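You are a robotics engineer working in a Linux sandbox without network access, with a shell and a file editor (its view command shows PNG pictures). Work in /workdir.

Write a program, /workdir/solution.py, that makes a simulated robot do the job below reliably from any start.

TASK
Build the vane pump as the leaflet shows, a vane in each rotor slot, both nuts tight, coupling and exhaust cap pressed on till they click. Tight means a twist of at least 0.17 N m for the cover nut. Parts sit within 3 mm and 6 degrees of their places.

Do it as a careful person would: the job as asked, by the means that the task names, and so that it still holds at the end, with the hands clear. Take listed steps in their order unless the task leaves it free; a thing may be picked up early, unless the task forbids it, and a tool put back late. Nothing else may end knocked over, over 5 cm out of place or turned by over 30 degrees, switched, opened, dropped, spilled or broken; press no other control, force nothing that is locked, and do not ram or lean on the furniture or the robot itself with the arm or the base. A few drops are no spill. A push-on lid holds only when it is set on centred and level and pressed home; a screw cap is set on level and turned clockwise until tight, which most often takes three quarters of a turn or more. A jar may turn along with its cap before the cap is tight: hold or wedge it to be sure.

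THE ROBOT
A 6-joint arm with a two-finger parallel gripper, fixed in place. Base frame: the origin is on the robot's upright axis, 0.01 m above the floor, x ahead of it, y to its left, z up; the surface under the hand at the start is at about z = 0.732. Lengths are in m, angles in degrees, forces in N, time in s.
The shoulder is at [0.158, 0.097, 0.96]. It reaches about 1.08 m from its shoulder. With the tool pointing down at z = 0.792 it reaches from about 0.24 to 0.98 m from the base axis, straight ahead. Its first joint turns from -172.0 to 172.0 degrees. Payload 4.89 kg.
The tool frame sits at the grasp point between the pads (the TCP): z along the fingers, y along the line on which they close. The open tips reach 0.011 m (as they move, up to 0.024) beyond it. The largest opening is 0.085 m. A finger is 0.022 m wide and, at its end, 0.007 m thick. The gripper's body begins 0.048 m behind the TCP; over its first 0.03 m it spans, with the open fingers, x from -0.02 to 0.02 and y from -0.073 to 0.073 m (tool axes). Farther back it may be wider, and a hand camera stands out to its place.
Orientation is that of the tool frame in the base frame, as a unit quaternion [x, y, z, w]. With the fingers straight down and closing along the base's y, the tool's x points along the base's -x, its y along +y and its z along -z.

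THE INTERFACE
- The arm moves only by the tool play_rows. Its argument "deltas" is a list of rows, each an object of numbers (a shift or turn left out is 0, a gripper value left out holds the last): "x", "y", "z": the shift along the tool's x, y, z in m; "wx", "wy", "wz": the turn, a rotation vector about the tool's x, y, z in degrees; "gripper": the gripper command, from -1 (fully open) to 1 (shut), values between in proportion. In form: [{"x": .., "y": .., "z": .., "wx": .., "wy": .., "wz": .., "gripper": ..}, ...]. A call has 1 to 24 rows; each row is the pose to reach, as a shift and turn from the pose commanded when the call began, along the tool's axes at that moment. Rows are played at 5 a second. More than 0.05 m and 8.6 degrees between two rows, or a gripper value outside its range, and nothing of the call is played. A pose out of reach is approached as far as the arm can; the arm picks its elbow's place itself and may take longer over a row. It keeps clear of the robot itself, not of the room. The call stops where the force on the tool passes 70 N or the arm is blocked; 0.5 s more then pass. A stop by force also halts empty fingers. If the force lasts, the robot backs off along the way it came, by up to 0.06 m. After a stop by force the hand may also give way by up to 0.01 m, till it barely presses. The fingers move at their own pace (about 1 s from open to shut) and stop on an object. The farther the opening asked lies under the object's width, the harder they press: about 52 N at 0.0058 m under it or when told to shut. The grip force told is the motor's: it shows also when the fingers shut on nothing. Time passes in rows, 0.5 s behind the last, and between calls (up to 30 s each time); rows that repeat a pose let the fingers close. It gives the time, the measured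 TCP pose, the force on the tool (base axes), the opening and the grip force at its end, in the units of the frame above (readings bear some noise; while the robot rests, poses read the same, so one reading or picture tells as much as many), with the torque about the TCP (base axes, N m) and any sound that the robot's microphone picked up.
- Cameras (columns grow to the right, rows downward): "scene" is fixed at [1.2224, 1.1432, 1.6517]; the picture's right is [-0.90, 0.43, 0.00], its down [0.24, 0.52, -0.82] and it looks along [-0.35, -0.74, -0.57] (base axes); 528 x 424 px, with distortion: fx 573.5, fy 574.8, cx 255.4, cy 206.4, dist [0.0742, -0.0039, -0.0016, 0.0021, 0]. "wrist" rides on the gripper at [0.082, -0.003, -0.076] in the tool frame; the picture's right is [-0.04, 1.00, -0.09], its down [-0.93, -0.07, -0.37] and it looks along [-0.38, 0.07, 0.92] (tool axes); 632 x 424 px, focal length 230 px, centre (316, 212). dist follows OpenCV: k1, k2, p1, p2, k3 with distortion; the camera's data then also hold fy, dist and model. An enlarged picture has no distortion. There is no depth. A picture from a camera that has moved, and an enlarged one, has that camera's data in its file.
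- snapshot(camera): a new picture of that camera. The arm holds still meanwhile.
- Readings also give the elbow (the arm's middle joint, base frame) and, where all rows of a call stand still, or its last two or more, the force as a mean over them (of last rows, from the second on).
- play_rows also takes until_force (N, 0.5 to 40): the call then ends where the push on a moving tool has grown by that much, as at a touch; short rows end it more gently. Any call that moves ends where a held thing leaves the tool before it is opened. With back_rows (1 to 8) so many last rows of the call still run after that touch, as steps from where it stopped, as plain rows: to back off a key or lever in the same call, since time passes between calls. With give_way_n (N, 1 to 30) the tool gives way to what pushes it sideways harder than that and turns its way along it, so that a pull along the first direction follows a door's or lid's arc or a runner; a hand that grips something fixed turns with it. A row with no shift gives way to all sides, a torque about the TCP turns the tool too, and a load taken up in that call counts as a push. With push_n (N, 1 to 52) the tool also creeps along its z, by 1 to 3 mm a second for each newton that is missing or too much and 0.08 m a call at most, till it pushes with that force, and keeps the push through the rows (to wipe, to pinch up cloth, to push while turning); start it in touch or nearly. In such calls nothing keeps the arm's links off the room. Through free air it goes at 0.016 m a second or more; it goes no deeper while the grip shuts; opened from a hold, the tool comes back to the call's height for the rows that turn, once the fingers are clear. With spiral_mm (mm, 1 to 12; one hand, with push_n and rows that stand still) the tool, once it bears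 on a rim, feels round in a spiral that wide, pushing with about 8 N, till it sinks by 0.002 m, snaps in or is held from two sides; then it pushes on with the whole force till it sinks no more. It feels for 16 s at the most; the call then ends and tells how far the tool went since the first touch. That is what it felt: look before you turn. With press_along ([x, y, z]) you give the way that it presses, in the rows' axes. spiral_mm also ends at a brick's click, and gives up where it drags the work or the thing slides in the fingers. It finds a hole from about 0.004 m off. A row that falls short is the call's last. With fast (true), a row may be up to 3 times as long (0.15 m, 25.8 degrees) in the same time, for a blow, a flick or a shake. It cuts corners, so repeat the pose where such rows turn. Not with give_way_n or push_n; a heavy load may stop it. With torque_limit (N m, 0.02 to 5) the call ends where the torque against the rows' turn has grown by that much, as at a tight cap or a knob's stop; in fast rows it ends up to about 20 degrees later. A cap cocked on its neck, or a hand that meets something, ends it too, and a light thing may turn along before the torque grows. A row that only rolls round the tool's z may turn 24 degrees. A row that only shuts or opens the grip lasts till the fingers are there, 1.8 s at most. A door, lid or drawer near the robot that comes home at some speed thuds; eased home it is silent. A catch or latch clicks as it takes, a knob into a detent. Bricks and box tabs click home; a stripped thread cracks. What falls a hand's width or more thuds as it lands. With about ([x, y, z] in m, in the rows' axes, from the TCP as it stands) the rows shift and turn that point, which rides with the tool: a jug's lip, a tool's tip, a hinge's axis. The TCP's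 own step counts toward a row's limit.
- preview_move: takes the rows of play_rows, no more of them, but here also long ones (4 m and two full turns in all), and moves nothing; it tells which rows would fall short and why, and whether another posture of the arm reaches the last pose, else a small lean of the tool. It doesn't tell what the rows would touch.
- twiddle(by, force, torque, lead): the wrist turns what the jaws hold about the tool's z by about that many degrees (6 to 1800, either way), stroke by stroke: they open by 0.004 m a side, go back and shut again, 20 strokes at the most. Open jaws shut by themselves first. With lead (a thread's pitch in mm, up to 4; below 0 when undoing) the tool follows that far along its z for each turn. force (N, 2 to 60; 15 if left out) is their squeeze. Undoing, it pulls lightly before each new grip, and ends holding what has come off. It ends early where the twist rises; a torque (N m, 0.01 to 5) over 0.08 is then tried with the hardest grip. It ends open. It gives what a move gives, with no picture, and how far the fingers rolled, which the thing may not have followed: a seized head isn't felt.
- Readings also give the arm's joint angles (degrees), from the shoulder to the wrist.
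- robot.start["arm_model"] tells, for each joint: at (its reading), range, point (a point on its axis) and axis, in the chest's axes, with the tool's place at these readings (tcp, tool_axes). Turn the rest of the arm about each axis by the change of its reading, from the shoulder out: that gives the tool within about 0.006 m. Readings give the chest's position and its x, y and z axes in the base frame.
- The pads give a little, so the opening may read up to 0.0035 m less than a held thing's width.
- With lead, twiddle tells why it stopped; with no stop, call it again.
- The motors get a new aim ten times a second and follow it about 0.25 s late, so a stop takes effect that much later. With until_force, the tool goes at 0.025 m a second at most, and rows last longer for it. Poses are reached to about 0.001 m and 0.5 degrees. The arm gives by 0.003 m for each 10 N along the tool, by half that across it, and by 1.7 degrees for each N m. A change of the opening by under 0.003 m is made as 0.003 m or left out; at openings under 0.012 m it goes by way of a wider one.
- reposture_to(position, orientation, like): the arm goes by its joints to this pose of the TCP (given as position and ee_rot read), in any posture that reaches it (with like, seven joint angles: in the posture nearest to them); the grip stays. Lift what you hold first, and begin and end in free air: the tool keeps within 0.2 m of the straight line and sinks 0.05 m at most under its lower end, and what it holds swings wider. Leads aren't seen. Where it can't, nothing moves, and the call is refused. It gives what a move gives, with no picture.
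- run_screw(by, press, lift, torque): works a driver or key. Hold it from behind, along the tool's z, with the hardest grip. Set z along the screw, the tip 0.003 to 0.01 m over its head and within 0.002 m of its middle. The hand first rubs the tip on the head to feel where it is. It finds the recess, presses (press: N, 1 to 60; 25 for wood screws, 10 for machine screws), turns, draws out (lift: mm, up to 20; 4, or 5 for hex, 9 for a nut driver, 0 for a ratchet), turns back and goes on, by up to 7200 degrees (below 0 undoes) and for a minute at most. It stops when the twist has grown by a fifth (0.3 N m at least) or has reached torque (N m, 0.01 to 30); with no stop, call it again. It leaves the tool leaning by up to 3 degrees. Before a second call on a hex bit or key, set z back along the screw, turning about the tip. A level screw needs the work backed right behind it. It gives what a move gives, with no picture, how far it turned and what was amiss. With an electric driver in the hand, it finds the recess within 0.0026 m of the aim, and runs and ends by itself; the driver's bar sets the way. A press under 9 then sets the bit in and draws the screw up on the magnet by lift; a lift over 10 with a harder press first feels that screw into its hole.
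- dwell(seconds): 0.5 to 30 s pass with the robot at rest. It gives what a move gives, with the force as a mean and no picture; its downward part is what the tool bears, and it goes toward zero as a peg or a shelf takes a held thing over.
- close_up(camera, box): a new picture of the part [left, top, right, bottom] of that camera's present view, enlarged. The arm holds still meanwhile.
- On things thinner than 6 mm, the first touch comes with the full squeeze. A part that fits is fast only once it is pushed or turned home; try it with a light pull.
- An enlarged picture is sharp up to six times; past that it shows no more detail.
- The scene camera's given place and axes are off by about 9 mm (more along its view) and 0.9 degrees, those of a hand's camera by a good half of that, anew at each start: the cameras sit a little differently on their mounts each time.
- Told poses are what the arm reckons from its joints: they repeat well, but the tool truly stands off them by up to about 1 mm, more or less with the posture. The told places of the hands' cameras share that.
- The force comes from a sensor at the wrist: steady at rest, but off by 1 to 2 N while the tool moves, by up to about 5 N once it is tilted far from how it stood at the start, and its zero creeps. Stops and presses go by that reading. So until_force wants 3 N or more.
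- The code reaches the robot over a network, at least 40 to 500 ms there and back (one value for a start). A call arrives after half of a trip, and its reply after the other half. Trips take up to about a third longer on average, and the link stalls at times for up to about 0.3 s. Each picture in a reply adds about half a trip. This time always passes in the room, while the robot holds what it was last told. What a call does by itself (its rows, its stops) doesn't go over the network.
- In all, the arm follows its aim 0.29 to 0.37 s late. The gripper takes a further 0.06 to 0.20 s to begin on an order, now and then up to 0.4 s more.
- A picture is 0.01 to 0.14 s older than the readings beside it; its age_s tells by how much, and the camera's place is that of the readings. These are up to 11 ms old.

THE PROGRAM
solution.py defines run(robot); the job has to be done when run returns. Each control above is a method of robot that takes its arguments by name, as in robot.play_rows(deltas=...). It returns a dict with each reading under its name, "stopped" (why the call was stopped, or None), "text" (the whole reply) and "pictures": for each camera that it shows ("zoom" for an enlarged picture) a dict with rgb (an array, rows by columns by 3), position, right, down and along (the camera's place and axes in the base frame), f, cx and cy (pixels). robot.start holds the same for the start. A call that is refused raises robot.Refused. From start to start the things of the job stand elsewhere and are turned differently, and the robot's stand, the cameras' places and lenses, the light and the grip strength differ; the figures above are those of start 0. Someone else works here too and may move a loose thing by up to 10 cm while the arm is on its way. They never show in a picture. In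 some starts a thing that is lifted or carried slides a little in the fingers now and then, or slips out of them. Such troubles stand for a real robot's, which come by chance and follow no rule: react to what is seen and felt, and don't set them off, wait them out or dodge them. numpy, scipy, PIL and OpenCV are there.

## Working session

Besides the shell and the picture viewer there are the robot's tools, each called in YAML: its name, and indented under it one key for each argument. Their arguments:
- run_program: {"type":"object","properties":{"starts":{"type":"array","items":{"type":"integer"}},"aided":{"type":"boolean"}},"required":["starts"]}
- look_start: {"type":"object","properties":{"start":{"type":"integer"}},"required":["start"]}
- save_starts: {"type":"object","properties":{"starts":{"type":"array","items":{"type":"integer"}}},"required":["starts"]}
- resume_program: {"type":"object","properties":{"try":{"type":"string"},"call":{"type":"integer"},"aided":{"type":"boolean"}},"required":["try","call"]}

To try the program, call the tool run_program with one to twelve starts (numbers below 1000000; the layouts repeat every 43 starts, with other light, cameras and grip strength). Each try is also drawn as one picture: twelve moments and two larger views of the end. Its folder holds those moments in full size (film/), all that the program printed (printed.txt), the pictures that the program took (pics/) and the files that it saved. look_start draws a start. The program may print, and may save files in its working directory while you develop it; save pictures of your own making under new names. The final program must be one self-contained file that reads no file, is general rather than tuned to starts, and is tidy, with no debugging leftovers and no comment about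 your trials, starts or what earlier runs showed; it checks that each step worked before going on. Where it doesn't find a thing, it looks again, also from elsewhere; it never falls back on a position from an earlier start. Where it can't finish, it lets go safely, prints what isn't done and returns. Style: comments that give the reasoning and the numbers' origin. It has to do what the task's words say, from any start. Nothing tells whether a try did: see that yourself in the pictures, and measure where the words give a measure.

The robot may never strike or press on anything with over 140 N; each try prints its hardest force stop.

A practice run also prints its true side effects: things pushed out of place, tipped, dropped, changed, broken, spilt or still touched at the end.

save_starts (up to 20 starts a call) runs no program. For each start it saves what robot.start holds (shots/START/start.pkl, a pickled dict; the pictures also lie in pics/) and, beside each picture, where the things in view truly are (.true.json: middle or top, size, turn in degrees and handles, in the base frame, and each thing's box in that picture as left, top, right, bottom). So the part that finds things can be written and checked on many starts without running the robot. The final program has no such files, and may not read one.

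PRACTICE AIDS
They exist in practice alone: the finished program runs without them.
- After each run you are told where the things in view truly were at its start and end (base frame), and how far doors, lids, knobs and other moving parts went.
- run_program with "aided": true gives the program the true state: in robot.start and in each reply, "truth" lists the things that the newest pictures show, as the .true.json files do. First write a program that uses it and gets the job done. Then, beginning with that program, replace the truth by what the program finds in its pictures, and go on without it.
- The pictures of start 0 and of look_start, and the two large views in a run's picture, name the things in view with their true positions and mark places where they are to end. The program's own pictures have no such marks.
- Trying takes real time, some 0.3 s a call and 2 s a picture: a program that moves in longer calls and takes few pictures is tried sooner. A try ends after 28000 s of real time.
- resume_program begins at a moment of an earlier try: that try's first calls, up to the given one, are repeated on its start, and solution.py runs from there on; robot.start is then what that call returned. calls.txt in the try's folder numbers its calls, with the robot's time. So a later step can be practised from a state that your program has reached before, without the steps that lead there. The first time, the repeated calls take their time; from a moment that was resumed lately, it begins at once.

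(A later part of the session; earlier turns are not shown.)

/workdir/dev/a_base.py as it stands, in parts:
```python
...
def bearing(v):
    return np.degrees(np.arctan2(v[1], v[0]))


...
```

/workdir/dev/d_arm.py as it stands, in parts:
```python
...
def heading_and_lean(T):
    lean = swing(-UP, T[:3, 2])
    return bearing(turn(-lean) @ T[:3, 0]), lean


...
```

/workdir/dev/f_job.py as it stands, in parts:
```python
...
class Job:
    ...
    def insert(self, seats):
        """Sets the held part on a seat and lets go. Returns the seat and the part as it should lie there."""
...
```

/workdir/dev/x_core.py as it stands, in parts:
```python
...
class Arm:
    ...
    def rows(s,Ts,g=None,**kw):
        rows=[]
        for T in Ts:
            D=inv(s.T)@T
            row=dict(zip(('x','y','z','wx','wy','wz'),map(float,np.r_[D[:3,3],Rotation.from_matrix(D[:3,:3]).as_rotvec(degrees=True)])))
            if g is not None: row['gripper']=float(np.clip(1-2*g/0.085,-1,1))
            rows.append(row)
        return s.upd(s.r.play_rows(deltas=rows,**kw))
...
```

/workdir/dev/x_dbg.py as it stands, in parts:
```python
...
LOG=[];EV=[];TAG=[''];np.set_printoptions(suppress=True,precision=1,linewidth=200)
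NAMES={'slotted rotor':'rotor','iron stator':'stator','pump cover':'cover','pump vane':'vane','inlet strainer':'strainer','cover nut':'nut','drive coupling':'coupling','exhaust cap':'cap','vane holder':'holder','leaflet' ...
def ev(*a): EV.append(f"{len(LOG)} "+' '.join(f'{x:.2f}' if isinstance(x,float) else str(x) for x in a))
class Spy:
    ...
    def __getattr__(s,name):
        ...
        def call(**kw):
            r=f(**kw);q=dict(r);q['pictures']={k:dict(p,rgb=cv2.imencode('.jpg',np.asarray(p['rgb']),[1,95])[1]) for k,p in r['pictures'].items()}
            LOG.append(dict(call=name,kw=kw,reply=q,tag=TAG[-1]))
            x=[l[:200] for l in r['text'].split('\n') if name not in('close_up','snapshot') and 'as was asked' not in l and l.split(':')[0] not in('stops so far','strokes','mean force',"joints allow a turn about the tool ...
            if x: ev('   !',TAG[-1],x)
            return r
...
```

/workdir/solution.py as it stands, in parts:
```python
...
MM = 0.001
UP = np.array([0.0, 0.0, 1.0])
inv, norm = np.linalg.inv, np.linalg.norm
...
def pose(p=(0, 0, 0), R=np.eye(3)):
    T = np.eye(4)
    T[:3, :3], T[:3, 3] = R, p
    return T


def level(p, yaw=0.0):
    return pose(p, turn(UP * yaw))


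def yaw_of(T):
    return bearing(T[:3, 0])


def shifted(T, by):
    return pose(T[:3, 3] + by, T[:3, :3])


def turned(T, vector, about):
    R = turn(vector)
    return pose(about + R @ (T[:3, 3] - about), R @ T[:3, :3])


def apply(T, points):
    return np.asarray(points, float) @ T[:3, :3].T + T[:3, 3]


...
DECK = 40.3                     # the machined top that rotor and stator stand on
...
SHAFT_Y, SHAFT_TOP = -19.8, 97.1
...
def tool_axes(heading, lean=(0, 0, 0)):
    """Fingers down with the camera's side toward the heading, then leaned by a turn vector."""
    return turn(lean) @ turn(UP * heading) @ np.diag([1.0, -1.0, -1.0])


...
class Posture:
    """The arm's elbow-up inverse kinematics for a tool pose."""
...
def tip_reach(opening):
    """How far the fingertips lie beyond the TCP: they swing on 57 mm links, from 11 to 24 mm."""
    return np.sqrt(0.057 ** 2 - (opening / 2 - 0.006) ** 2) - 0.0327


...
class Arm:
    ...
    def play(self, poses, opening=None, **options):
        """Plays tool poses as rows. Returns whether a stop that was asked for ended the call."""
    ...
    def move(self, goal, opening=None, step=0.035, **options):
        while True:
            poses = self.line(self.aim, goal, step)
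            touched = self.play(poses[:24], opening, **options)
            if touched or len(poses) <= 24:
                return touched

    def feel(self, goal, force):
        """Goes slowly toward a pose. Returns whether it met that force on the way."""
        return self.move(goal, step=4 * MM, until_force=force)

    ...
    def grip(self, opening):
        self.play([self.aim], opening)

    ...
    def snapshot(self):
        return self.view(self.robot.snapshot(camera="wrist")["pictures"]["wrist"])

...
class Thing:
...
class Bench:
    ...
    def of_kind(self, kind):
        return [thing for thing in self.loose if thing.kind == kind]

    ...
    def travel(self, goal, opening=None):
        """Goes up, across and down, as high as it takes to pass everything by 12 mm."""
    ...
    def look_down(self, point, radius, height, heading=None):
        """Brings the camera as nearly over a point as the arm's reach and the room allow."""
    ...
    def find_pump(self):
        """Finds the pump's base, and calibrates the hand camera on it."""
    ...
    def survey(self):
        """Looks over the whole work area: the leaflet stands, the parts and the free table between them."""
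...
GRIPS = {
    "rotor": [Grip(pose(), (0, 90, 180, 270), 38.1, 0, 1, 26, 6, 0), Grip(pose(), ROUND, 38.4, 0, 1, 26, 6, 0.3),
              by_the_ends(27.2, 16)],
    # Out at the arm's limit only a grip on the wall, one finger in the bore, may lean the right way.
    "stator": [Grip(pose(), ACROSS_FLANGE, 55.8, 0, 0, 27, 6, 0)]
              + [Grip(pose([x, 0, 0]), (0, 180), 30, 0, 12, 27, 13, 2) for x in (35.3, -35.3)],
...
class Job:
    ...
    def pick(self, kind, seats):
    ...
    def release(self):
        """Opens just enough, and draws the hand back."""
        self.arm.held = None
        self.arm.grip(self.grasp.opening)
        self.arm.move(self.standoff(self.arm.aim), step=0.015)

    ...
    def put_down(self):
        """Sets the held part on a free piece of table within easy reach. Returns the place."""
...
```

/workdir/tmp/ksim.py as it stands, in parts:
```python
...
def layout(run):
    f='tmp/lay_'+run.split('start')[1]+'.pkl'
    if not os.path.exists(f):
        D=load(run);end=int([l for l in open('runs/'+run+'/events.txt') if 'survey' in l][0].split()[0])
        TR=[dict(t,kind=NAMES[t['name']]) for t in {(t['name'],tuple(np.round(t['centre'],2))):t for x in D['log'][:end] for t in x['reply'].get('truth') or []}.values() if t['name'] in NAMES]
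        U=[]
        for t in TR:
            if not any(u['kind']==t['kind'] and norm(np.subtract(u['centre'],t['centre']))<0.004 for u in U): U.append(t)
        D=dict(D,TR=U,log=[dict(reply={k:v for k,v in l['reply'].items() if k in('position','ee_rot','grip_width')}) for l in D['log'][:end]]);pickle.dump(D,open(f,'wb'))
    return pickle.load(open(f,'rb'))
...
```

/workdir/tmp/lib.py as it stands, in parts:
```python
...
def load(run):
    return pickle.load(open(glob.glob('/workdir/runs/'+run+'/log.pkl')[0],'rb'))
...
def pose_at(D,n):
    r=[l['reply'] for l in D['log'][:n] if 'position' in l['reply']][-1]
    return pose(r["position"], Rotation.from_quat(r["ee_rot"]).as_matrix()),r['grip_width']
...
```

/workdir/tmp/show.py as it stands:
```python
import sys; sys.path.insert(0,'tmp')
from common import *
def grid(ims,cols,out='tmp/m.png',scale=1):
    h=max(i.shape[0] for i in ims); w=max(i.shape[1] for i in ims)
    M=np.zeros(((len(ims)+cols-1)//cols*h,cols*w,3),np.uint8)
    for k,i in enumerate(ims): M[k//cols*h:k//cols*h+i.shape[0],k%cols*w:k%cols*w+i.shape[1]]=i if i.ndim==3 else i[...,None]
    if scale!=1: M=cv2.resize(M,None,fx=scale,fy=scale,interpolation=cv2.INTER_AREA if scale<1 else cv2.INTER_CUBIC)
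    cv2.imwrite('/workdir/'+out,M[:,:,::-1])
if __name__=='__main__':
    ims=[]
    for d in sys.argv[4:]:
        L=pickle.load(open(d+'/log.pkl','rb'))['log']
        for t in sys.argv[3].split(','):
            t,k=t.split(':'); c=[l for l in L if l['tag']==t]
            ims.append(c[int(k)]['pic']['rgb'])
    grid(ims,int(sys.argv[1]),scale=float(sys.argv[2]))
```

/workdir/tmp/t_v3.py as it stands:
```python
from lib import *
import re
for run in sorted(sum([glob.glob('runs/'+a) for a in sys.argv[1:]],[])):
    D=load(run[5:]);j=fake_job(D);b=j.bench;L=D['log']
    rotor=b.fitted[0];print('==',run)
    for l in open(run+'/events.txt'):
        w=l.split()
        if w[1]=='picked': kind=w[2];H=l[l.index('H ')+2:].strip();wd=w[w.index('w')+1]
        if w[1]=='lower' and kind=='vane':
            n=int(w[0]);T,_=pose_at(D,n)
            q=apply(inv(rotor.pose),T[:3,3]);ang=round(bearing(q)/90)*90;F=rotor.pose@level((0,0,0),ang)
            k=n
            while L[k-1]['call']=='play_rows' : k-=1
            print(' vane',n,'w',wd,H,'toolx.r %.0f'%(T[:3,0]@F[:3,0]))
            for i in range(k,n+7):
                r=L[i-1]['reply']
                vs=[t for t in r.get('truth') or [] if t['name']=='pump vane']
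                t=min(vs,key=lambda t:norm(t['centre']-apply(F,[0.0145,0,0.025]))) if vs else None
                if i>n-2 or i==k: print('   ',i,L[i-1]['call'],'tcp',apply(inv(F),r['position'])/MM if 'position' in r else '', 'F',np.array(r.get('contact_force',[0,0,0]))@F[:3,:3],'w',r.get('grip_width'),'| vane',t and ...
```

```bash
cd /workdir && cat > dev/x_e2.py <<'EOF'

def steps(self):
    import random
    bench=self.bench;arm=self.arm
    bench.find_pump();bench.survey();k=bench.scale*MM;rows=[]
    def vane(p):
        vs=[t for t in LOG[-1]['reply']['truth'] if t['name']=='pump vane']
        return min(vs,key=lambda t:norm(t['centre']-p))
    variants=[(d,h,how) for d,h in ((14,0.3),(14,4),(14,8),(4,0.3),(7,3)) for how in ('direct','staged')]
    t0=_t.time();n=0
    for _ in range(4):
        try:
            if not bench.of_kind('vane'): break
            self.pick('vane',[]);spot=self.put_down()
        except Trouble as e: rows.append(str(e));continue
        arm.snapshot();R=arm.aim[:3,:3];t=vane(spot);k0=len(rows)
        while t['tilt']<25 and _t.time()-t0<900:
            d,h,how=variants[n%len(variants)];n+=1
            c=np.array(t['centre']);c-=R[:,1]*((c-arm.aim[:3,3])@R[:,1])*0.7
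            T=pose(np.r_[c[:2],bench.table+27*k-d*MM+tip_reach(0.004)]+R[:,0]*0.004,R)
            arm.move(T,step=0.01);arm.grip(0)
            if arm.opening<0.002: rows.append('missed');arm.grip(0.0079);t=vane(spot);continue
            arm.play([shifted(T,UP*h*MM)]*2);a=vane(c)
            if how=='staged': arm.grip(0.0033);f=LOG[-1]['reply']['grip_force'];m=vane(c)
            else: f=LOG[-1]['reply']['grip_force'];m=a
            arm.grip(0.0079);t=vane(c)
            rows.append(f"d{d} h{h} {how} f{f} mid{(np.array(m['centre'])-a['centre'])@R/MM} end{(np.array(t['centre'])-a['centre'])@R/MM} tilt {a['tilt']} {t['tilt']}")
        arm.move(shifted(arm.aim,UP*0.06))
        bench.loose.append(Thing('nut',bench.shapes['stator'],level(spot)))
    open('rows.txt','w').write('\n'.join(rows)+'\n')
    return []
Job.steps=steps
EOF
cat dev/[a-f]_*.py dev/x_dbg.py dev/x_e2.py > solution.py && python -c "import solution"
```

```text
(no output)
```

run_program:
  starts: [17,24]
  aided: true

```text
start 17: the program ran to its end; ended at 999 s after 621 calls; force stops 0; side effects: none; picture: runs/030_start17/film.png
truly, at the start (base frame, m): slotted rotor middle [0.83, -0.082, 0.753], turned -8.0 degrees; iron stator middle [0.955, 0.24, 0.753], turned 72.0 degrees; pump cover middle [0.893, 0.123, 0.748], turned -131.0 degrees; pump vane middle [0.614, -0.091, 0.761], turned 66.0 degrees; pump vane middle [0.609, -0.126, 0.761], turned 42.0 degrees; pump vane middle [0.586, -0.15, 0.761], turned 42.0 degrees; pump vane middle [0.564, -0.165, 0.761], turned 51.0 degrees; inlet strainer middle [0.529, -0.2, 0.751], turned -123.0 degrees; cover nut middle [0.564, -0.083, 0.749], turned -139.0 degrees; cover nut middle [0.574, 0.033, 0.749],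 turned 34.0 degrees; drive coupling middle [0.444, -0.108, 0.751], turned 122.0 degrees; exhaust cap middle [0.755, 0.159, 0.75], turned 61.0 degrees; vane holder middle [0.597, -0.125, 0.748], turned -129.0 degrees
truly, at the end (base frame, m): slotted rotor middle [0.83, -0.082, 0.753], turned -8.0 degrees; iron stator middle [0.955, 0.24, 0.753], turned 72.0 degrees; pump cover middle [0.893, 0.123, 0.748], turned -131.0 degrees; pump vane middle [0.542, -0.322, 0.746], turned 66.0 degrees; pump vane middle [0.815, 0.244, 0.746], turned 41.0 degrees; pump vane middle [0.626, 0.107, 0.742], turned 148.0 degrees; pump vane middle [0.691, -0.193, 0.746], turned 55.0 degrees; inlet strainer middle [0.529, -0.2, 0.751], turned -123.0 degrees; cover nut middle [0.564, -0.083, 0.749], turned -139.0 degrees; cover nut middle [0.574, 0.033, 0.749], turned 34.0 degrees; drive coupling middle [0.444, -0.108, 0.751], turned 122.0 degrees; exhaust cap middle [0.755, 0.159, 0.75], turned 61.0 degrees; vane holder middle [0.597, -0.125, 0.748], turned -129.0 degrees
Not fitted: rotor, stator, vane, vane, vane, vane, cover, nut, nut, coupling, cap, strainer.
real 775 cpu 19

start 24: the program ran to its end; ended at 1074 s after 839 calls; force stops 0; side effects: none; picture: runs/030_start24/film.png
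truly, at the start (base frame, m): slotted rotor middle [0.849, -0.023, 0.764], turned -121.0 degrees; iron stator middle [0.718, -0.03, 0.765], turned -74.0 degrees; pump cover middle [0.984, 0.45, 0.759], turned 174.0 degrees; pump vane middle [0.676, 0.202, 0.772], turned -125.0 degrees; pump vane middle [0.685, 0.224, 0.772], turned 65.0 degrees; pump vane middle [0.7, 0.258, 0.772], turned -123.0 degrees; pump vane middle [0.74, 0.271, 0.772], turned 52.0 degrees; inlet strainer middle [0.803, 0.08, 0.762], turned -133.0 degrees; cover nut middle [0.835, 0.254, 0.761], turned -143.0 degrees; cover nut middle [0.59, -0.016, 0.761], turned 58.0 degrees; drive coupling middle [0.659, 0.091, 0.763], turned 105.0 degrees; exhaust cap middle [0.589, 0.06, 0.761], turned -57.0 degrees
truly, at the end (base frame, m): slotted rotor middle [0.849, -0.023, 0.764], turned -121.0 degrees; iron stator middle [0.718, -0.03, 0.765], turned -74.0 degrees; pump cover middle [0.984, 0.45, 0.759], turned 174.0 degrees; pump vane middle [0.675, 0.202, 0.772], turned -125.0 degrees; pump vane middle [0.743, 0.103, 0.753], turned 66.0 degrees; pump vane middle [0.777, 0.014, 0.764], turned -122.0 degrees; pump vane middle [0.774, 0.199, 0.753], turned 9.0 degrees; inlet strainer middle [0.803, 0.08, 0.762], turned -133.0 degrees; cover nut middle [0.835, 0.254, 0.761], turned -143.0 degrees; cover nut middle [0.59, -0.016, 0.761], turned 58.0 degrees; drive coupling middle [0.659, 0.091, 0.763], turned 105.0 degrees; exhaust cap middle [0.589, 0.06, 0.761], turned -57.0 degrees; vane holder middle [0.706, 0.247, 0.759], turned 55.0 degrees
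Not fitted: rotor, stator, vane, vane, vane, vane, cover, nut, nut, coupling, cap, strainer.
real 1008 cpu 20
```

```bash
cd /workdir && wc -l runs/030_*/rows.txt; head -12 runs/030_start17/rows.txt; python - <<'EOF'
import re,glob,collections
import numpy as np
S=collections.defaultdict(list)
for f in glob.glob('runs/030_*/rows.txt'):
    for l in open(f):
        m=re.match(r'(d\S+ h\S+ \S+) f(\S+) mid\[(.*?)\] end\[(.*?)\] tilt (\S+) (\S+)',l)
        if not m: print(l.strip());continue
        e=np.array(m[4].split(),float)
        S[m[1]].append(f"{e[0]:.0f}"+(f"/t{m[6]}" if float(m[6])>2 else ''))
for k,v in sorted(S.items()): print(k,' '.join(x.replace('-0','0') for x in v))
EOF
```

```text
  110 runs/030_start17/rows.txt
  161 runs/030_start24/rows.txt
  271 total
d14 h0.3 direct f51.3 mid[0. 0. 0.] end[0. 0. 0.] tilt 0 0
d14 h0.3 staged f18.8 mid[0. 0. 0.] end[0. 0. 0.] tilt 0 0
d14 h4 direct f51.6 mid[0. 0. 0.] end[0. 0. 5.] tilt 0 0
d14 h4 staged f18.4 mid[0. 0. 0.] end[0. 0. 4.] tilt 0 0
d14 h8 direct f51.9 mid[0. 0. 0.] end[0. 0. 8.] tilt 0 0
d14 h8 staged f18.8 mid[0. 0. 0.] end[0. 0. 8.] tilt 0 0
d4 h0.3 direct f52.0 mid[0. 0. 0.] end[0. 0. 0.] tilt 0 0
d4 h0.3 staged f18.8 mid[0. 0. 0.] end[0. 0. 0.] tilt 0 1
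d7 h3 direct f51.5 mid[0. 0. 0.] end[0.4 0.9 3. ] tilt 1 1
d7 h3 staged f18.1 mid[0. 0. 0.] end[0. 0. 3.] tilt 0 0
d14 h0.3 direct f51.3 mid[0. 0. 0.] end[0. 0. 0.] tilt 0 0
d14 h0.3 staged f19.0 mid[ 0.  0. -1.] end[0. 0. 0.] tilt 0 0
missed
the fingers met something on the way down to the vane
d14 h0.3 direct 0 -1 0/t9 0/t9 0/t9 0/t8 0/t9 0/t9 0/t8 0/t8 -1/t8 0/t8 0/t8 0/t9 0/t9 -1/t9 0 0 0 1 0 0 0 0 0 0 0
d14 h0.3 staged -1 0/t8 0/t9 0/t9 1/t8 0/t8 0/t8 -1/t9 0/t9 1/t8 0/t8 0/t8 0/t9 1/t9 0/t9 0/t9 0 0 0 0 -1 0 0 0 0 0 0
d14 h4 direct 0 1/t9 0/t8 0/t9 0/t9 0/t9 -1/t9 0/t9 0/t8 0/t8 0/t8 0/t8 0/t9 0/t8 0/t9 0/t8 0 0 0 0 -18/t90 0/t4 0 0 0 0/t4 0
d14 h4 staged 0 0/t9 0/t9 0/t8 0/t8 0/t8 0/t8 0/t8 0/t9 0/t8 0/t8 0/t8 0/t8 0/t8 0/t9 0/t9 0 0 0 0 0 0 0 0 0 19/t90 0/t6
d14 h8 direct 0 0/t9 0/t8 0/t9 0/t8 0/t9 0/t9 0/t9 0/t8 -1/t8 0/t8 0/t8 0/t9 0/t8 0/t9 0/t8 0 0/t6 0 0 0 0 0 0 0 -1/t3 0
d14 h8 staged 0 0/t8 0/t9 0/t8 0/t9 0/t8 0/t9 0/t9 0/t9 0/t8 0/t8 1/t8 0/t9 0/t8 0/t8 0/t9 0 0 -22/t90 0 -1 0 0 0 0 0 0
d4 h0.3 direct 0 0/t9 0/t8 0/t9 0/t9 0/t9 0/t8 0/t8 0/t9 -1/t8 1/t8 0/t8 0/t8 0/t8 0/t9 0/t8 0 0 0 1 1 0 1 0 0 0 0
d4 h0.3 staged 0/t9 0/t9 0/t9 0/t8 1/t8 0/t9 0/t8 0/t8 0/t8 0/t8 0/t9 0/t9 0/t9 0/t8 0/t9 0 1 0 1 -1 0 -1 0 0 -1 -1
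d7 h3 direct 0 1/t9 0/t9 1/t8 0/t9 1/t8 0/t9 0/t9 0/t8 0/t8 0/t8 0/t9 0/t9 0/t8 0/t8 0/t9 0 0 -1 0 0 0 0 0 0 0 0
d7 h3 staged 0 0/t9 0/t8 0/t9 0/t9 0/t8 0/t8 0/t8 0/t9 0/t8 0/t8 0/t9 0/t9 0/t8 0/t8 0/t9 0 0 0 0 0 0 -1 0 0 0 -18/t90
```

```bash
cd /workdir && head -14 runs/030_start24/rows.txt; grep -n "tilt [0-9]* 90" runs/030_*/rows.txt; python - <<'EOF'
import sys;sys.path.insert(0,'tmp')
from lib import *
D=load('030_start24');L=D['log']
for i in range(120,135):
    r=L[i]['reply']
    if 'position' in r:
        t=min([t for t in r['truth'] if t['name']=='pump vane'],key=lambda t:norm(np.array(t['centre'])-r['position']))
        print(i,r['position'],heading_and_lean(pose_at(D,i+1)[0]),r['grip_width'],r['contact_force'],{k:v for k,v in t.items() if k in('centre','tilt','yaw','size')})
print(D['B'][2,3],D['s'])
EOF
```

```text
d14 h0.3 direct f48.0 mid[0. 0. 0.] end[0. 0. 0.] tilt 0 0
d14 h0.3 staged f17.0 mid[-0.9  0.4 -0. ] end[-0.9  0.4  1. ] tilt 0 0
d14 h4 direct f47.6 mid[0. 0. 0.] end[0. 0. 4.] tilt 0 0
d14 h4 staged f17.3 mid[0. 0. 0.] end[0. 0. 5.] tilt 0 0
d14 h8 direct f47.2 mid[0. 0. 0.] end[ 0.  0. 10.] tilt 0 0
d14 h8 staged f16.6 mid[0. 0. 0.] end[0. 0. 9.] tilt 0 0
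d4 h0.3 direct f47.5 mid[0. 0. 0.] end[-0.4 -0.9  0. ] tilt 0 0
missed
d7 h3 direct f51.7 mid[0. 0. 0.] end[0. 0. 0.] tilt 1 1
d7 h3 staged f51.8 mid[0. 0. 0.] end[0. 0. 0.] tilt 1 1
d14 h0.3 direct f52.0 mid[0. 0. 0.] end[-0.6 -0.8  0. ] tilt 1 1
d14 h0.3 staged f51.8 mid[0. 0. 0.] end[0. 0. 0.] tilt 8 8
d14 h4 direct f51.6 mid[0. 0. 0.] end[ 0.6  0.8 -0. ] tilt 9 9
d14 h4 staged f51.8 mid[0. 0. 1.] end[0. 0. 1.] tilt 9 9
runs/030_start17/rows.txt:26:d14 h8 staged f18.7 mid[0. 0. 0.] end[-21.9  -0.3  15. ] tilt 0 90
runs/030_start17/rows.txt:43:d14 h4 direct f51.4 mid[0. 0. 0.] end[-18.    0.4  11. ] tilt 0 90
runs/030_start17/rows.txt:94:d14 h4 staged f18.4 mid[ 0. -0.  1.] end[ 19.2 -11.   16. ] tilt 0 90
runs/030_start17/rows.txt:110:d7 h3 staged f18.3 mid[0. 0. 0.] end[-18.3   1.3  10.1] tilt 1 90
120 [0.6496, 0.0252, 0.787] (np.float64(-128.30477955880747), array([-0.  , -0.26,  0.  ])) 0.0119 [-0.2, -0.8, 0.6] {'centre': [0.65, 0.025, 0.765], 'size': [0.004, 0.012, 0.028], 'yaw': 51.0, 'tilt': 0}
121 [0.6496, 0.0252, 0.787] (np.float64(-128.4079470110001), array([-0.  , -0.26,  0.  ])) 0.0155 [-0.1, -0.8, 0.3] {'centre': [0.65, 0.025, 0.764], 'size': [0.004, 0.012, 0.028], 'yaw': 51.0, 'tilt': 0}
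122 [0.6488, 0.0253, 0.8324] (np.float64(-128.30477955880747), array([-0.  , -0.26,  0.  ])) 0.0155 [0.6, -0.2, 0.1] {'centre': [0.65, 0.025, 0.764], 'size': [0.004, 0.012, 0.028], 'yaw': 51.0, 'tilt': 0}
124 [0.6466, 0.0216, 0.7949] (np.float64(-128.4079470110001), array([-0.  , -0.26,  0.  ])) 0.0155 [0.2, -0.6, 0.9] {'centre': [0.65, 0.025, 0.764], 'size': [0.004, 0.012, 0.028], 'yaw': 51.0, 'tilt': 0}
125 [0.6466, 0.0216, 0.7949] (np.float64(-128.4079470110001), array([-0.  , -0.26,  0.  ])) 0.0119 [0.1, -0.7, 1.0] {'centre': [0.65, 0.025, 0.765], 'size': [0.004, 0.012, 0.028], 'yaw': 51.0, 'tilt': 1}
126 [0.6477, 0.0222, 0.7978] (np.float64(-128.4079470110001), array([-0.  , -0.26,  0.  ])) 0.0119 [0.2, -0.5, -0.3] {'centre': [0.651, 0.026, 0.768], 'size': [0.004, 0.012, 0.028], 'yaw': 51.0, 'tilt': 1}
127 [0.6476, 0.0222, 0.7978] (np.float64(-128.4079470110001), array([-0.  , -0.26,  0.  ])) 0.0119 [0.3, -0.5, -0.1] {'centre': [0.651, 0.026, 0.768], 'size': [0.004, 0.012, 0.028], 'yaw': 51.0, 'tilt': 1}
128 [0.6487, 0.0231, 0.7949] (np.float64(-128.4079470110001), array([-0.  , -0.26,  0.  ])) 0.0119 [0.1, -0.6, 0.4] {'centre': [0.652, 0.027, 0.765], 'size': [0.004, 0.012, 0.028], 'yaw': 51.0, 'tilt': 1}
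129 [0.6487, 0.023, 0.7949] (np.float64(-128.4079470110001), array([-0.  , -0.26,  0.  ])) 0.0119 [-0.3, -0.5, 0.4] {'centre': [0.652, 0.027, 0.765], 'size': [0.004, 0.012, 0.028], 'yaw': 51.0, 'tilt': 1}
130 [0.6479, 0.0234, 0.7979] (np.float64(-128.4079470110001), array([-0.  , -0.26,  0.  ])) 0.0119 [0.1, -0.3, 0.3] {'centre': [0.652, 0.027, 0.767], 'size': [0.004, 0.012, 0.028], 'yaw': 51.0, 'tilt': 1}
131 [0.6479, 0.0234, 0.7979] (np.float64(-128.4079470110001), array([-0.  , -0.26,  0.  ])) 0.0119 [0.0, 0.1, 0.1] {'centre': [0.652, 0.027, 0.767], 'size': [0.004, 0.012, 0.028], 'yaw': 51.0, 'tilt': 1}
132 [0.6479, 0.0234, 0.7979] (np.float64(-128.4079470110001), array([-0.  , -0.26,  0.  ])) 0.0119 [0.1, -0.4, 0.1] {'centre': [0.652, 0.027, 0.767], 'size': [0.004, 0.012, 0.028], 'yaw': 51.0, 'tilt': 1}
133 [0.6492, 0.0236, 0.7946] (np.float64(-128.30477955880747), array([-0.06, -0.41,  0.  ])) 0.0119 [-3.6, -1.4, 16.6] {'centre': [0.653, 0.027, 0.765], 'size': [0.004, 0.012, 0.028], 'yaw': 52.0, 'tilt': 1}
134 [0.6493, 0.0235, 0.7946] (np.float64(-128.3047795588075), array([-0.01, -0.51,  0.  ])) 0.0119 [-3.8, -0.1, 17.2] {'centre': [0.653, 0.027, 0.765], 'size': [0.004, 0.012, 0.028], 'yaw': 52.0, 'tilt': 1}
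0.7498703151978352 1.0327380850630075
```

```bash
cd /workdir && cat > dev/x_e2.py <<'EOF'

def steps(self):
    bench=self.bench;arm=self.arm
    bench.find_pump();bench.survey();k=bench.scale*MM;rows=[]
    GRIPS['vane']=GRIPS['vane'][:1]
    def vane(p):
        vs=[t for t in LOG[-1]['reply']['truth'] if t['name']=='pump vane']
        return min(vs,key=lambda t:norm(t['centre']-p))
    variants=[(12,4)] if bench.base.pose[1,3]<0.1 else [(12,-2),(12,0)]
    t0=_t.time();n=0
    for ang in (225,315,45,135):
        try:
            if not bench.of_kind('vane') or _t.time()-t0>800: break
            self.pick('vane',[])
        except Trouble as e: rows.append(str(e));continue
        F=bench.base.pose@level(np.array([0,SHAFT_Y,DECK])*k,ang)
        T=min((F@level([0.02,0,0],a)@inv(arm.held.pose) for a in (0,180)),key=lambda T:abs(Posture(T).roll))
        bench.travel(shifted(T,UP*0.075));arm.feel(T,4);self.release()
        R=min((tool_axes(yaw_of(F)+a) for a in (0,180)),key=lambda R:abs(Posture(pose(T[:3,3],R)).roll))
        bench.look_down(F[:3,3],0.03,0.2);arm.snapshot();t=vane(F[:3,3]);first=True
        while t['tilt']<25 and _t.time()-t0<900:
            h,pitch=variants[n%len(variants)];n+=1
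            r=apply(inv(F),t['centre'])[0]
            T=pose(apply(F,[r+0.008,0,27*k-18*MM+tip_reach(0.004)]),R)
            if first: bench.travel(shifted(T,UP*0.07),0.012);first=False
            arm.move(T,step=0.01);arm.grip(0)
            if arm.opening<0.002: rows.append('missed');arm.grip(0.0079);break
            foot=5.6*k+1.0*MM+5.75*k
            G=shifted(turned(T,F[:3,1]*pitch,apply(F,[r,0,0])),UP*h*MM+F[:3,0]*(foot-r))
            arm.play([G]*3);a=vane(F[:3,3])
            arm.grip(0.0069);t=vane(F[:3,3])
            rows.append(f"h{h} p{pitch} from{apply(inv(F),a['centre'])/MM} end{apply(inv(F),t['centre'])/MM-[foot/MM,0,0]} tilt {a['tilt']} {t['tilt']}")
        arm.move(shifted(arm.aim,UP*0.08))
    open('rows.txt','w').write('\n'.join(rows)+'\n')
    return []
Job.steps=steps
EOF
sed -i 's/a=vane(F\[:3,3\])/a=vane(apply(F,[0.02,0,0.015]))/; s/t=vane(F\[:3,3\])/t=vane(apply(F,[0.02,0,0.015]))/g' dev/x_e2.py
cat dev/[a-f]_*.py dev/x_dbg.py dev/x_e2.py > solution.py && python -c "import solution"
```

```text
(no output)
```

run_program:
  starts: [17,19]
  aided: true

```text
start 17: the program ran to its end; ended at 299 s after 174 calls; force stops 0; side effects: none; picture: runs/031_start17/film.png
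truly, at the start (base frame, m): slotted rotor middle [0.83, -0.082, 0.753], turned -8.0 degrees; iron stator middle [0.955, 0.24, 0.753], turned 72.0 degrees; pump cover middle [0.893, 0.123, 0.748], turned -131.0 degrees; pump vane middle [0.614, -0.091, 0.761], turned 66.0 degrees; pump vane middle [0.609, -0.126, 0.761], turned 42.0 degrees; pump vane middle [0.586, -0.15, 0.761], turned 42.0 degrees; pump vane middle [0.564, -0.165, 0.761], turned 51.0 degrees; inlet strainer middle [0.529, -0.2, 0.751], turned -123.0 degrees; cover nut middle [0.564, -0.083, 0.749], turned -139.0 degrees; cover nut middle [0.574, 0.033, 0.749], turned 34.0 degrees; drive coupling middle [0.444, -0.108, 0.751], turned 122.0 degrees; exhaust cap middle [0.755, 0.159, 0.75], turned 61.0 degrees; vane holder middle [0.597, -0.125, 0.748], turned -129.0 degrees
truly, at the end (base frame, m): slotted rotor middle [0.83, -0.082, 0.753], turned -8.0 degrees; iron stator middle [0.955, 0.24, 0.753], turned 72.0 degrees; pump cover middle [0.893, 0.123, 0.748], turned -131.0 degrees; pump vane middle [0.76, 0.044, 0.786], turned 3.0 degrees; pump vane middle [0.79, 0.013, 0.786], turned 85.0 degrees; pump vane middle [0.761, -0.014, 0.786], turned 0.0 degrees; pump vane middle [0.732, 0.014, 0.786], turned 90.0 degrees; inlet strainer middle [0.529, -0.2, 0.751], turned -123.0 degrees; cover nut middle [0.564, -0.083, 0.749], turned -139.0 degrees; cover nut middle [0.574, 0.033, 0.749], turned 34.0 degrees; drive coupling middle [0.444, -0.108, 0.751], turned 122.0 degrees; exhaust cap middle [0.755, 0.159, 0.75], turned 61.0 degrees; vane holder middle [0.597, -0.125, 0.748], turned -129.0 degrees
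Not fitted: rotor, stator, vane, vane, vane, vane, cover, nut, nut, coupling, cap, strainer.
real 206 cpu 13

start 19: the program ran to its end; ended at 279 s after 166 calls; force stops 0; side effects: none; picture: runs/031_start19/film.png
truly, at the start (base frame, m): slotted rotor middle [0.751, 0.236, 0.76], turned -122.0 degrees; iron stator middle [0.876, 0.383, 0.76], turned -74.0 degrees; pump cover middle [0.94, 0.253, 0.755], turned -43.0 degrees; pump vane middle [0.617, -0.075, 0.767], turned -124.0 degrees; pump vane middle [0.601, -0.083, 0.767], turned 58.0 degrees; pump vane middle [0.594, -0.107, 0.767], turned 61.0 degrees; pump vane middle [0.551, -0.145, 0.767], turned 48.0 degrees; inlet strainer middle [0.85, 0.001, 0.758], turned 96.0 degrees; cover nut middle [0.8, -0.068, 0.756], turned -8.0 degrees; cover nut middle [0.657, 0.094, 0.756], turned -86.0 degrees; drive coupling middle [0.537, 0.062, 0.758], turned -111.0 degrees; exhaust cap middle [0.786, 0.297, 0.757], turned 132.0 degrees; vane holder middle [0.592, -0.097, 0.755], turned -123.0 degrees
truly, at the end (base frame, m): slotted rotor middle [0.751, 0.236, 0.76], turned -122.0 degrees; iron stator middle [0.876, 0.383, 0.76], turned -74.0 degrees; pump cover middle [0.94, 0.253, 0.755], turned -43.0 degrees; pump vane middle [0.829, 0.123, 0.792], turned -98.0 degrees; pump vane middle [0.792, 0.096, 0.792], turned 176.0 degrees; pump vane middle [0.795, 0.155, 0.792], turned -176.0 degrees; pump vane middle [0.761, 0.129, 0.792], turned 85.0 degrees; inlet strainer middle [0.85, 0.001, 0.758], turned 96.0 degrees; cover nut middle [0.8, -0.068, 0.756], turned -8.0 degrees; cover nut middle [0.657, 0.094, 0.756], turned -86.0 degrees; drive coupling middle [0.537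, 0.062, 0.758], turned -111.0 degrees; exhaust cap middle [0.786, 0.297, 0.757], turned 132.0 degrees
Not fitted: rotor, stator, vane, vane, vane, vane, cover, nut, nut, coupling, cap, strainer.
real 199 cpu 15
```

```bash
cd /workdir && cat runs/031_start17/rows.txt; echo; cat runs/031_start19/rows.txt; python - <<'EOF'
import sys;sys.path.insert(0,'tmp')
from lib import *
D=load('031_start17');L=D['log'];k=D['s']*MM
F=D['B']@level(np.array([0,SHAFT_Y,DECK])*k,225)
n=0
for i in range(50,len(L)):
    r=L[i]['reply']
    if 'position' in r and norm(apply(inv(F),r['position']))<0.1 and n<22:
        n+=1
        vs=[t for t in r['truth'] if t['name']=='pump vane']
        if not vs: continue
        t=min(vs,key=lambda t:norm(np.array(t['centre'])-r['position']))
        print(i,apply(inv(F),r['position'])/MM,r['grip_width'],r['contact_force'],apply(inv(F),t['centre'])/MM,t['tilt'],t['yaw'])
EOF
```

```text
h12 p4 from[13.2 -0.8 25.6] end[-1.2  0.2 13.6] tilt 4 0
h12 p4 from[12.2  0.2 25.6] end[-2.2  0.2 13.6] tilt 4 6
h12 p4 from[13.2  0.2 25.6] end[-1.2  0.2 13.6] tilt 4 3
h12 p4 from[12.2 -0.8 25.6] end[16.8  1.3  5.6] tilt 4 90
h12 p4 from[13.2 -0.1 24.6] end[-0.2 -0.1 13.6] tilt 4 0
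h12 p4 from[13.2  0.9 25.6] end[16.8  0.9  5.6] tilt 4 90
h12 p4 from[11.8 -0.1 26.6] end[16.4 -0.1  5.6] tilt 4 90
h12 p4 from[13.8 -0.8 25.6] end[ 0.4 -0.8 13.6] tilt 4 0
h12 p4 from[12.8  0.2 25.6] end[16.4 -1.7  5.6] tilt 4 90

h12 p-2 from[11.9  0.  26.3] end[15.8  1.4  6.3] tilt 2 90
h12 p0 from[12.1  0.1 26.3] end[ 0.   0.1 13.3] tilt 0 0
h12 p-2 from[11.1  0.  26.3] end[21.   0.8  6.3] tilt 1 90
h12 p0 from[11.2 -0.2 25.3] end[-0.9 -0.2 13.3] tilt 0 0
h12 p-2 from[12.2 -0.1 25.3] end[ 0.1 -0.1 13.3] tilt 2 0
h12 p0 from[12.2 -0.1 14.3] end[ 0.1 -0.1 13.3] tilt 0 0
h12 p-2 from[12.2 -0.1 26.3] end[19.1  0.5  6.3] tilt 2 90
h12 p0 from[12.  -0.1 25.3] end[-0.1 -0.1 13.3] tilt 0 0
h12 p-2 from[12.  -0.1 26.3] end[23.1 -1.2  6.3] tilt 2 90
67 [20.37  0.05 36.49] 0.0039 [-0.2, 0.6, 1.1] [20.17  0.25 13.59] 0 0.0
68 [20.37  0.05 36.49] 0.008 [0.2, 0.4, 0.2] [20.17  0.25 13.59] 0 0.0
69 [20.38 -0.65 81.09] 0.008 [0.2, -0.1, -0.3] [20.17  0.25 13.59] 0 0.0
74 [27.57  0.08 33.59] 0.012 [0.5, 0.1, 0.5] [20.17  0.25 13.59] 0 0.0
75 [27.57  0.18 33.69] 0.0039 [0.3, 0.2, 0.5] [20.17  0.25 13.59] 0 -1.0
76 [22.98 -0.34 44.29] 0.0039 [0.4, 0.2, -0.7] [13.18 -0.78 25.59] 4 0.0
77 [22.98 -0.34 44.19] 0.006 [0.4, 0.2, -0.5] [11.17  0.21 13.59] 0 -13.0
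78 [19.87  0.15 33.19] 0.006 [0.3, 0.4, 0.6] [11.17  0.21 13.59] 0 -11.0
79 [19.77  0.15 33.19] 0.0039 [0.4, -0.1, 0.2] [11.17  0.21 13.59] 0 0.0
80 [22.27 -0.04 44.59] 0.0039 [0.4, 0.6, 0.1] [12.17  0.22 25.59] 4 0.0
81 [22.17  0.06 44.49] 0.0064 [0.5, 0.3, 0.4] [10.17  0.21 13.59] 6 5.0
82 [18.37  0.04 33.19] 0.0064 [0.0, 0.4, 0.0] [10.17  0.21 13.59] 7 5.0
83 [18.37  0.04 33.09] 0.0039 [0.4, 0.2, 0.1] [10.17  0.21 13.59] 0 0.0
84 [22.47  0.16 44.59] 0.0039 [0.3, 0.3, 0.1] [13.17  0.22 25.59] 4 0.0
85 [22.47  0.16 44.49] 0.0076 [0.1, 0.5, 0.0] [11.17  0.21 13.59] 3 -27.0
86 [19.47  0.05 33.49] 0.0076 [0.1, 0.2, 0.0] [10.17  0.21 13.59] 0 -24.0
87 [19.47  0.15 33.49] 0.0039 [0.5, 0.1, 0.2] [10.17  0.21 13.59] 0 0.0
88 [22.77 -0.14 44.69] 0.0039 [0.5, 0.1, -0.4] [12.18 -0.78 25.59] 4 0.0
89 [22.87 -0.14 44.59] 0.006 [0.3, 0.1, -0.5] [29.17  1.29  5.59] 90 3.0
102 [-0.41 19.77 36.59] 0.0039 [0.1, 0.6, 1.8] [ 0.1  19.17 13.59] 0 90.0
103 [-0.21 19.67 35.89] 0.008 [0.7, 0.2, -0.1] [ 0.1  19.17 13.59] 0 90.0
104 [-0.11 19.97 81.19] 0.008 [0.0, 0.2, -0.6] [ 0.1  19.17 13.59] 0 90.0
```

```bash
cd /workdir; cat > tmp/t_v4.py <<'EOF'
from lib import *
# true radial offsets of vanes after release (aided runs)
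for run in sorted(sum([glob.glob('runs/'+a) for a in sys.argv[1:]],[])):
    try: D=load(run[5:])
    except Exception: continue
    if len(D['fitted'])<3: continue
    L=D['log'];R=D['fitted'][0][1];out=[]
    for l in open(run+'/events.txt'):
        w=l.split()
        if w[1:2]==['picked']: kind=w[2];wd=float(w[w.index('w')+1])
        if w[1:2]==['lower'] and kind=='vane':
            n=int(w[0]);T,_=pose_at(D,n)
            def at(i,p):
                vs=[t for t in L[i-1]['reply'].get('truth') or [] if t['name']=='pump vane']
                return min(vs,key=lambda t:norm(t['centre']-p)) if vs else None
            a=at(n,apply(T,[0,0,0.024]))
            if not a: continue
            F=R@level((0,0,0),round(bearing(apply(inv(R),a['centre']))/90)*90);e=at(n+2,apply(F,[0.017,0,0.0135]))
            r=lambda t:apply(inv(F),t['centre'])[0]/MM-13.45*D['s']
            out.append(f"{'W' if F[:3,0]@D['B'][:3,1]<0 else 'n'} w{wd:.0f} t{a['tilt']} {r(a):4.1f}>{r(e):4.1f} t{e['tilt']}")
    print(run[5:].ljust(12),' | '.join(sorted(out)))
EOF
python tmp/t_v4.py '02[1-8]_*'
```

```text
021_start12  W w4 t0  0.5> 1.5 t0 | W w4 t0  1.2> 2.1 t0 | n w4 t0 -0.1> 0.9 t0 | n w4 t0 -0.4> 0.6 t0
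021_start18  W w4 t0  0.4> 2.4 t0 | W w4 t0 -0.3>-0.3 t0 | n w4 t0  0.7> 0.7 t0 | n w4 t0 -0.0>-0.0 t0
021_start20  W w4 t0  1.6> 1.6 t0 | W w4 t0 -0.4> 1.8 t0 | n w4 t0  1.0> 1.0 t0 | n w4 t0 -0.9> 0.5 t0
021_start23  W w4 t0  0.7> 0.7 t0 | W w4 t0  1.4> 2.5 t0 | n w4 t0  0.5> 0.5 t0 | n w4 t1  0.3> 1.3 t0
021_start30  W w4 t0 -0.0>-0.0 t0 | W w4 t0 -0.4> 0.6 t0 | n w4 t0 -0.4> 0.6 t0 | n w4 t2  1.1> 1.1 t0
021_start4   W w4 t0  0.0> 0.0 t0 | W w4 t0  1.5> 1.5 t0 | n w4 t0  1.1> 1.1 t0 | n w4 t0  1.5> 1.5 t0
021_start8   W w4 t0  0.2> 0.2 t0 | W w4 t0  0.4> 0.4 t0 | n w4 t0  0.0> 0.0 t0 | n w4 t0  0.8> 0.8 t0
025_start1   W w4 t0 -0.4>-0.4 t0 | W w4 t0 -0.7>-0.7 t0 | n w4 t0  0.5> 0.5 t0 | n w4 t0  0.8> 0.1 t0
025_start12  W w4 t0  1.2> 1.2 t0 | W w4 t0  1.5> 1.5 t0 | n w4 t0  0.9> 0.9 t0 | n w4 t1 -0.4>-0.4 t0
025_start14  W w4 t0  0.4> 3.5 t0 | W w4 t0 -0.0> 1.0 t0 | n w4 t0  0.2> 0.2 t0 | n w4 t0 -0.3> 0.7 t0
025_start27  W w4 t0  0.7> 6.7 t0 | W w4 t0  1.2> 1.2 t0 | n w4 t0  0.3> 1.3 t0 | n w4 t0 -0.2> 0.8 t0
028_start13  W w4 t0  1.1> 1.1 t0 | W w4 t0 -0.7> 2.4 t0 | n w4 t0  0.4> 0.5 t0 | n w4 t0  1.3> 1.3 t0
028_start25  W w4 t0  0.3> 1.3 t0 | W w4 t0  0.4> 0.4 t0 | n w4 t1 -0.6> 0.4 t0 | n w4 t1 -0.7> 0.3 t0
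028_start3   W w4 t0  0.2> 0.2 t0 | W w4 t0  0.3> 5.4 t0
028_start33  W w4 t0 -0.1>-0.1 t0 | W w4 t1  1.1> 3.1 t0 | n w4 t0  0.6>-0.4 t0 | n w4 t0 -0.7>-0.7 t0
028_start38  W w4 t0  0.3> 6.3 t0 | W w4 t0  1.0> 0.0 t0 | n w4 t0  0.1> 0.1 t0 | n w4 t0 -0.6>-0.6 t0
028_start5   W w4 t0  0.1> 0.0 t0 | W w4 t0  0.4> 0.4 t0 | n w4 t0  0.1> 1.1 t0 | n w4 t1  0.5> 0.5 t0
028_start6   W w4 t0  0.4> 0.4 t0 | W w4 t0 -0.4> 1.6 t0 | n w4 t0  0.9> 0.9 t0 | n w4 t0  1.0>-0.0 t0
028_start7   W w4 t0  0.3> 0.3 t0 | W w4 t0  1.0> 0.0 t0 | n w4 t0  0.6> 0.6 t0 | n w4 t1 -0.1> 0.9 t0
```

```bash
cd /workdir && sed -n '/^class View/,/^def find_plate/p' dev/c_vision.py | head -130; sed -n '/^def fit/,/^def triangulate/p' dev/c_vision.py
```

```text
class View:
    """A pinhole camera, the fingers that stand in its way, and its picture if it has taken one."""

    def __init__(self, T, f, centre, size, fingers=()):
        self.pose = self.told = T
        self.f, self.centre, self.size, self.fingers = f, np.asarray(centre, float), np.asarray(size), list(fingers)
        self.image = self.palette = None

    @classmethod
    def of(cls, picture, mount_error=np.eye(4), fingers=(), palette=None):
        u, _, vt = np.linalg.svd(np.stack([picture["right"], picture["down"], picture["along"]], 1))
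        # cx and cy count from the picture's corner, array indices from the first pixel's middle.
        view = cls(pose(picture["position"], u @ vt), picture["f"], [picture["cx"] - 0.5, picture["cy"] - 0.5],
                   np.shape(picture["rgb"])[1::-1], fingers)
        view.pose, view.palette = view.told @ mount_error, palette
        view.image = cv2.GaussianBlur(np.asarray(picture["rgb"], np.float32), (0, 0), 0.8)     # against grain
        return view

    @property
    def eye(self):
        return self.pose[:3, 3]

    def project(self, points):
        q = (np.asarray(points) - self.eye) @ self.pose[:3, :3]
        return q[..., :2] / np.maximum(q[..., 2:], 1e-3) * self.f + self.centre

    def ray(self, pixel):
        return self.pose[:3, :3] @ np.r_[(pixel - self.centre) / self.f, 1]

    def pixel_size(self, point):
        return max((point - self.eye) @ self.pose[:3, 2], 0.02) / self.f

    def frames(self, points):
        uv = self.project(points)
        return ((uv > 2) & (uv < self.size - 3)).all(-1)

    def sees(self, points, blockers=()):
        seen, sight = self.frames(points), unit(points - self.eye)
        for solid in self.fingers + list(blockers):
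            way = solid.middle - self.eye
            near = seen & ((sight @ way) ** 2 > way @ way - solid.radius ** 2)
            if near.any():
                seen[near] = ~solid.hides(self.eye, points[near])
        return seen

    def sample(self, uv):
        uv = np.clip(uv, -1, self.size).astype(np.float32)
        return cv2.remap(self.image, uv[..., 0], uv[..., 1], cv2.INTER_LINEAR, borderMode=cv2.BORDER_REPLICATE)

    def colour_at(self, points):
        return self.sample(self.project(points)[None])[0]

    def plan(self, T, half, step):
        """The picture laid on the xy plane of T (columns along x, rows along y), and each cell's point."""
        nx, ny = np.round(np.broadcast_to(half, 2) / step)
        x, y = np.meshgrid(np.arange(-nx, nx + 1) * step, np.arange(-ny, ny + 1) * step)
        points = apply(T, np.stack([x, y, 0 * x], -1))
        return self.sample(self.project(points)), points

    def match_edges(self, points, directions, reach):
        """Looks up to reach pixels across each model edge for a like-directed edge in the picture.

        Returns the pixels found, the edges' normals and which were found.
        """
        uv = self.project(points)
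        along = unit(self.project(points + directions * 1e-4) - uv)
        normal = along[:, ::-1] * [1, -1]
        steps = np.arange(-reach - 2, reach + 3)
        line = uv[:, None] + normal[:, None] * steps[:, None]
        before, after = self.sample(line - along[:, None]), self.sample(line + along[:, None])
        profile = (before + after) / 2
        across = norm(profile[:, 2:] - profile[:, :-2], axis=2)
        sideways = norm(after - before, axis=2)[:, 2:-2]
        left, here, right = across[:, :-2], across[:, 1:-1], across[:, 2:]
        # Grain leaves steps of about 4 grey levels after smoothing.
        peak = (here >= left) & (here >= right) & (here > 9) & (here > 1.5 * sideways)
        merit = peak * np.sqrt(here) * np.exp(-0.5 * (steps[2:-2] / reach) ** 2)
        k = np.arange(len(uv)), merit.argmax(1)
        fraction = 0.5 * (left[k] - right[k]) / np.minimum(left[k] - 2 * here[k] + right[k], -1e-6)
        offset = steps[k[1] + 2] + np.clip(fraction, -1, 1)
        return uv + normal * offset[:, None], normal, peak[k]


def blueness(rgb):
    """From 0 for the table, under any colour cast, to 1 for the pump's plate."""
    return ramp((rgb[..., 2] - rgb[..., 0]) / (rgb[..., 2] + rgb[..., 0] + 20), 0.05, 0.35)


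def find_plate(view, around, half, step, yaws, scales=(1.0,)):
def fit(views, shape, T, spread, reach, blockers=(), axes=np.eye(3)):
    """Moves a model till its edges lie on those of the views. Returns its pose and the share that do.

    spread: how far it may be off T along and about the given axes (3 in mm, 3 in degrees).
    reach: how far from its edges the search begins.
    """
    spread = np.asarray(spread, float) + 1e-4
    middle, start, x, share = apply(T, shape.middle), T, np.zeros(6), 0.0
    for narrowing in (1, 1, 0.7, 0.5, 0.35, 0.25, 0.15, 0.1, 0.1):
        normal_matrix, pull, on_edge = np.diag(spread ** -2), -x / spread ** 2, [False]
        for view in views:
            points, directions = shape.edges(view, T, blockers)
            if len(points) < 6:
                continue
            pixel = view.pixel_size(middle)
            pixels = int(max(2, reach * narrowing / pixel))
            uv, normal, found = view.match_edges(points, directions, pixels)
            here = view.project(points)
            miss = ((uv - here) * normal).sum(1)
            per_mm = np.stack([((view.project(points + 0.01 * MM * axis) - here) * normal).sum(1) / 0.01
                               for axis in axes.T], 1)
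            lever = (points - apply(T, shape.middle)) @ axes / MM
            J = np.c_[per_mm, np.radians(np.cross(lever, per_mm))]
            # Neighbouring points err together, so each counts as good to 3 pixels only.
            weight = found / (1 + (miss / (0.35 * pixels)) ** 2) / 3 ** 2
            normal_matrix += J.T @ (J * weight[:, None])
            pull += J.T @ (weight * miss)
            on_edge += list(found & (np.abs(miss) < max(1.2, 0.25 * MM / pixel)))
        x += np.linalg.solve(normal_matrix, pull)
        T, share = shifted(turned(start, axes @ x[3:], middle), axes @ x[:3] * MM), np.mean(on_edge)
    return T, share


def colour_match(view, shape, T, blockers=()):
    """How far the model's visible spots have their colours: the mean of its worst and its main colour."""
    solids, shares = shape.at(T) + list(blockers), []
    for colour, points in shape.spots:
        points = apply(T, points)
        points = points[view.sees(points, solids)]
        if len(points):
            shares.append(view.palette(view.colour_at(points))[colour].mean())
    return (shares[0] + min(shares)) / 2 if shares else 0.0


def slide(view, shape, starts, half, blockers=()):
    """Slides the model level from each start pose, up to half each way, over edge and colour maps.

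    Returns (score, pose) of each start's best place, best first.
    """
    top = apply(starts[0], shape.middle)
    top[2] = apply(starts[0], shape.corners)[:, 2].max()
    step = max(0.7 * view.pixel_size(top), min(shape.radius / 25, MM))
    image, cells = view.plan(level(top), half + shape.radius + 1.5 * shape.height, step)
    image = cv2.GaussianBlur(image, (0, 0), 0.8)
    gy, gx = np.gradient(image, axis=(0, 1))
    slopes = np.stack([norm(gx * np.sin(a) - gy * np.cos(a), axis=2) for a in np.radians(np.arange(8) * 22.5)])
    # Near 1 on an edge that runs along each of 8 directions, whatever its contrast.
    edge_maps = np.maximum(slopes - np.roll(slopes, 4, 0), 0) / (slopes + 8)
    colour_maps = view.palette(image)
    n = int(half / step)

    def mean_over(maps, points):
        corners = np.clip(np.round((on_plane(points) - cells[0, 0, :2]) / step) - n, 0, len(image) - 2 * n - 1)
        return sum(m[j:j + 2 * n + 1, i:i + 2 * n + 1] for m, (i, j) in zip(maps, corners.astype(int))) / len(points)

    def on_plane(points):
        sight = points - view.eye
        return view.eye[:2] + sight[:, :2] * (top[2] - view.eye[2]) / sight[:, 2:]

    results = []
    for T in starts:
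        points, directions = shape.edges(view, T, blockers)
        solids, shares = shape.at(T) + list(blockers), []
        for colour, spots in shape.spots:
            spots = apply(T, spots)
            spots = spots[view.sees(spots, solids)]
            if len(spots):
                shares.append(mean_over(itertools.repeat(colour_maps[colour]), spots))
        if len(points) < 8 or not shares:
            continue
        kinds = np.round(bearing((on_plane(points + directions * MM) - on_plane(points)).T) / 22.5).astype(int) % 8
        score = mean_over([edge_maps[k] for k in kinds], points) * (0.2 + shares[0] + np.min(shares, 0))
        j, i = np.unravel_index(score.argmax(), score.shape)
        results.append((score[j, i], shifted(T, np.array([i - n, j - n, 0]) * step)))
    return sorted(results, key=lambda result: -result[0])


def locate(view, shape, starts, half, blockers=()):
    """The best resting pose near the starts, as (quality from 0 to 1, pose)."""
    best = (0.0, starts[0])
    for _, T in slide(view, shape, starts, half, blockers)[:3]:
        T, share = fit([view], shape, T, (2, 2, 0, 0, 0, 5), max(1.5 * MM, shape.radius / 20), blockers)
        quality = share * colour_match(view, shape, T, blockers)
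        if quality > best[0]:
            best = (quality, T)
    return best


def triangulate(views, shape, starts, half, blockers, tilt):
```

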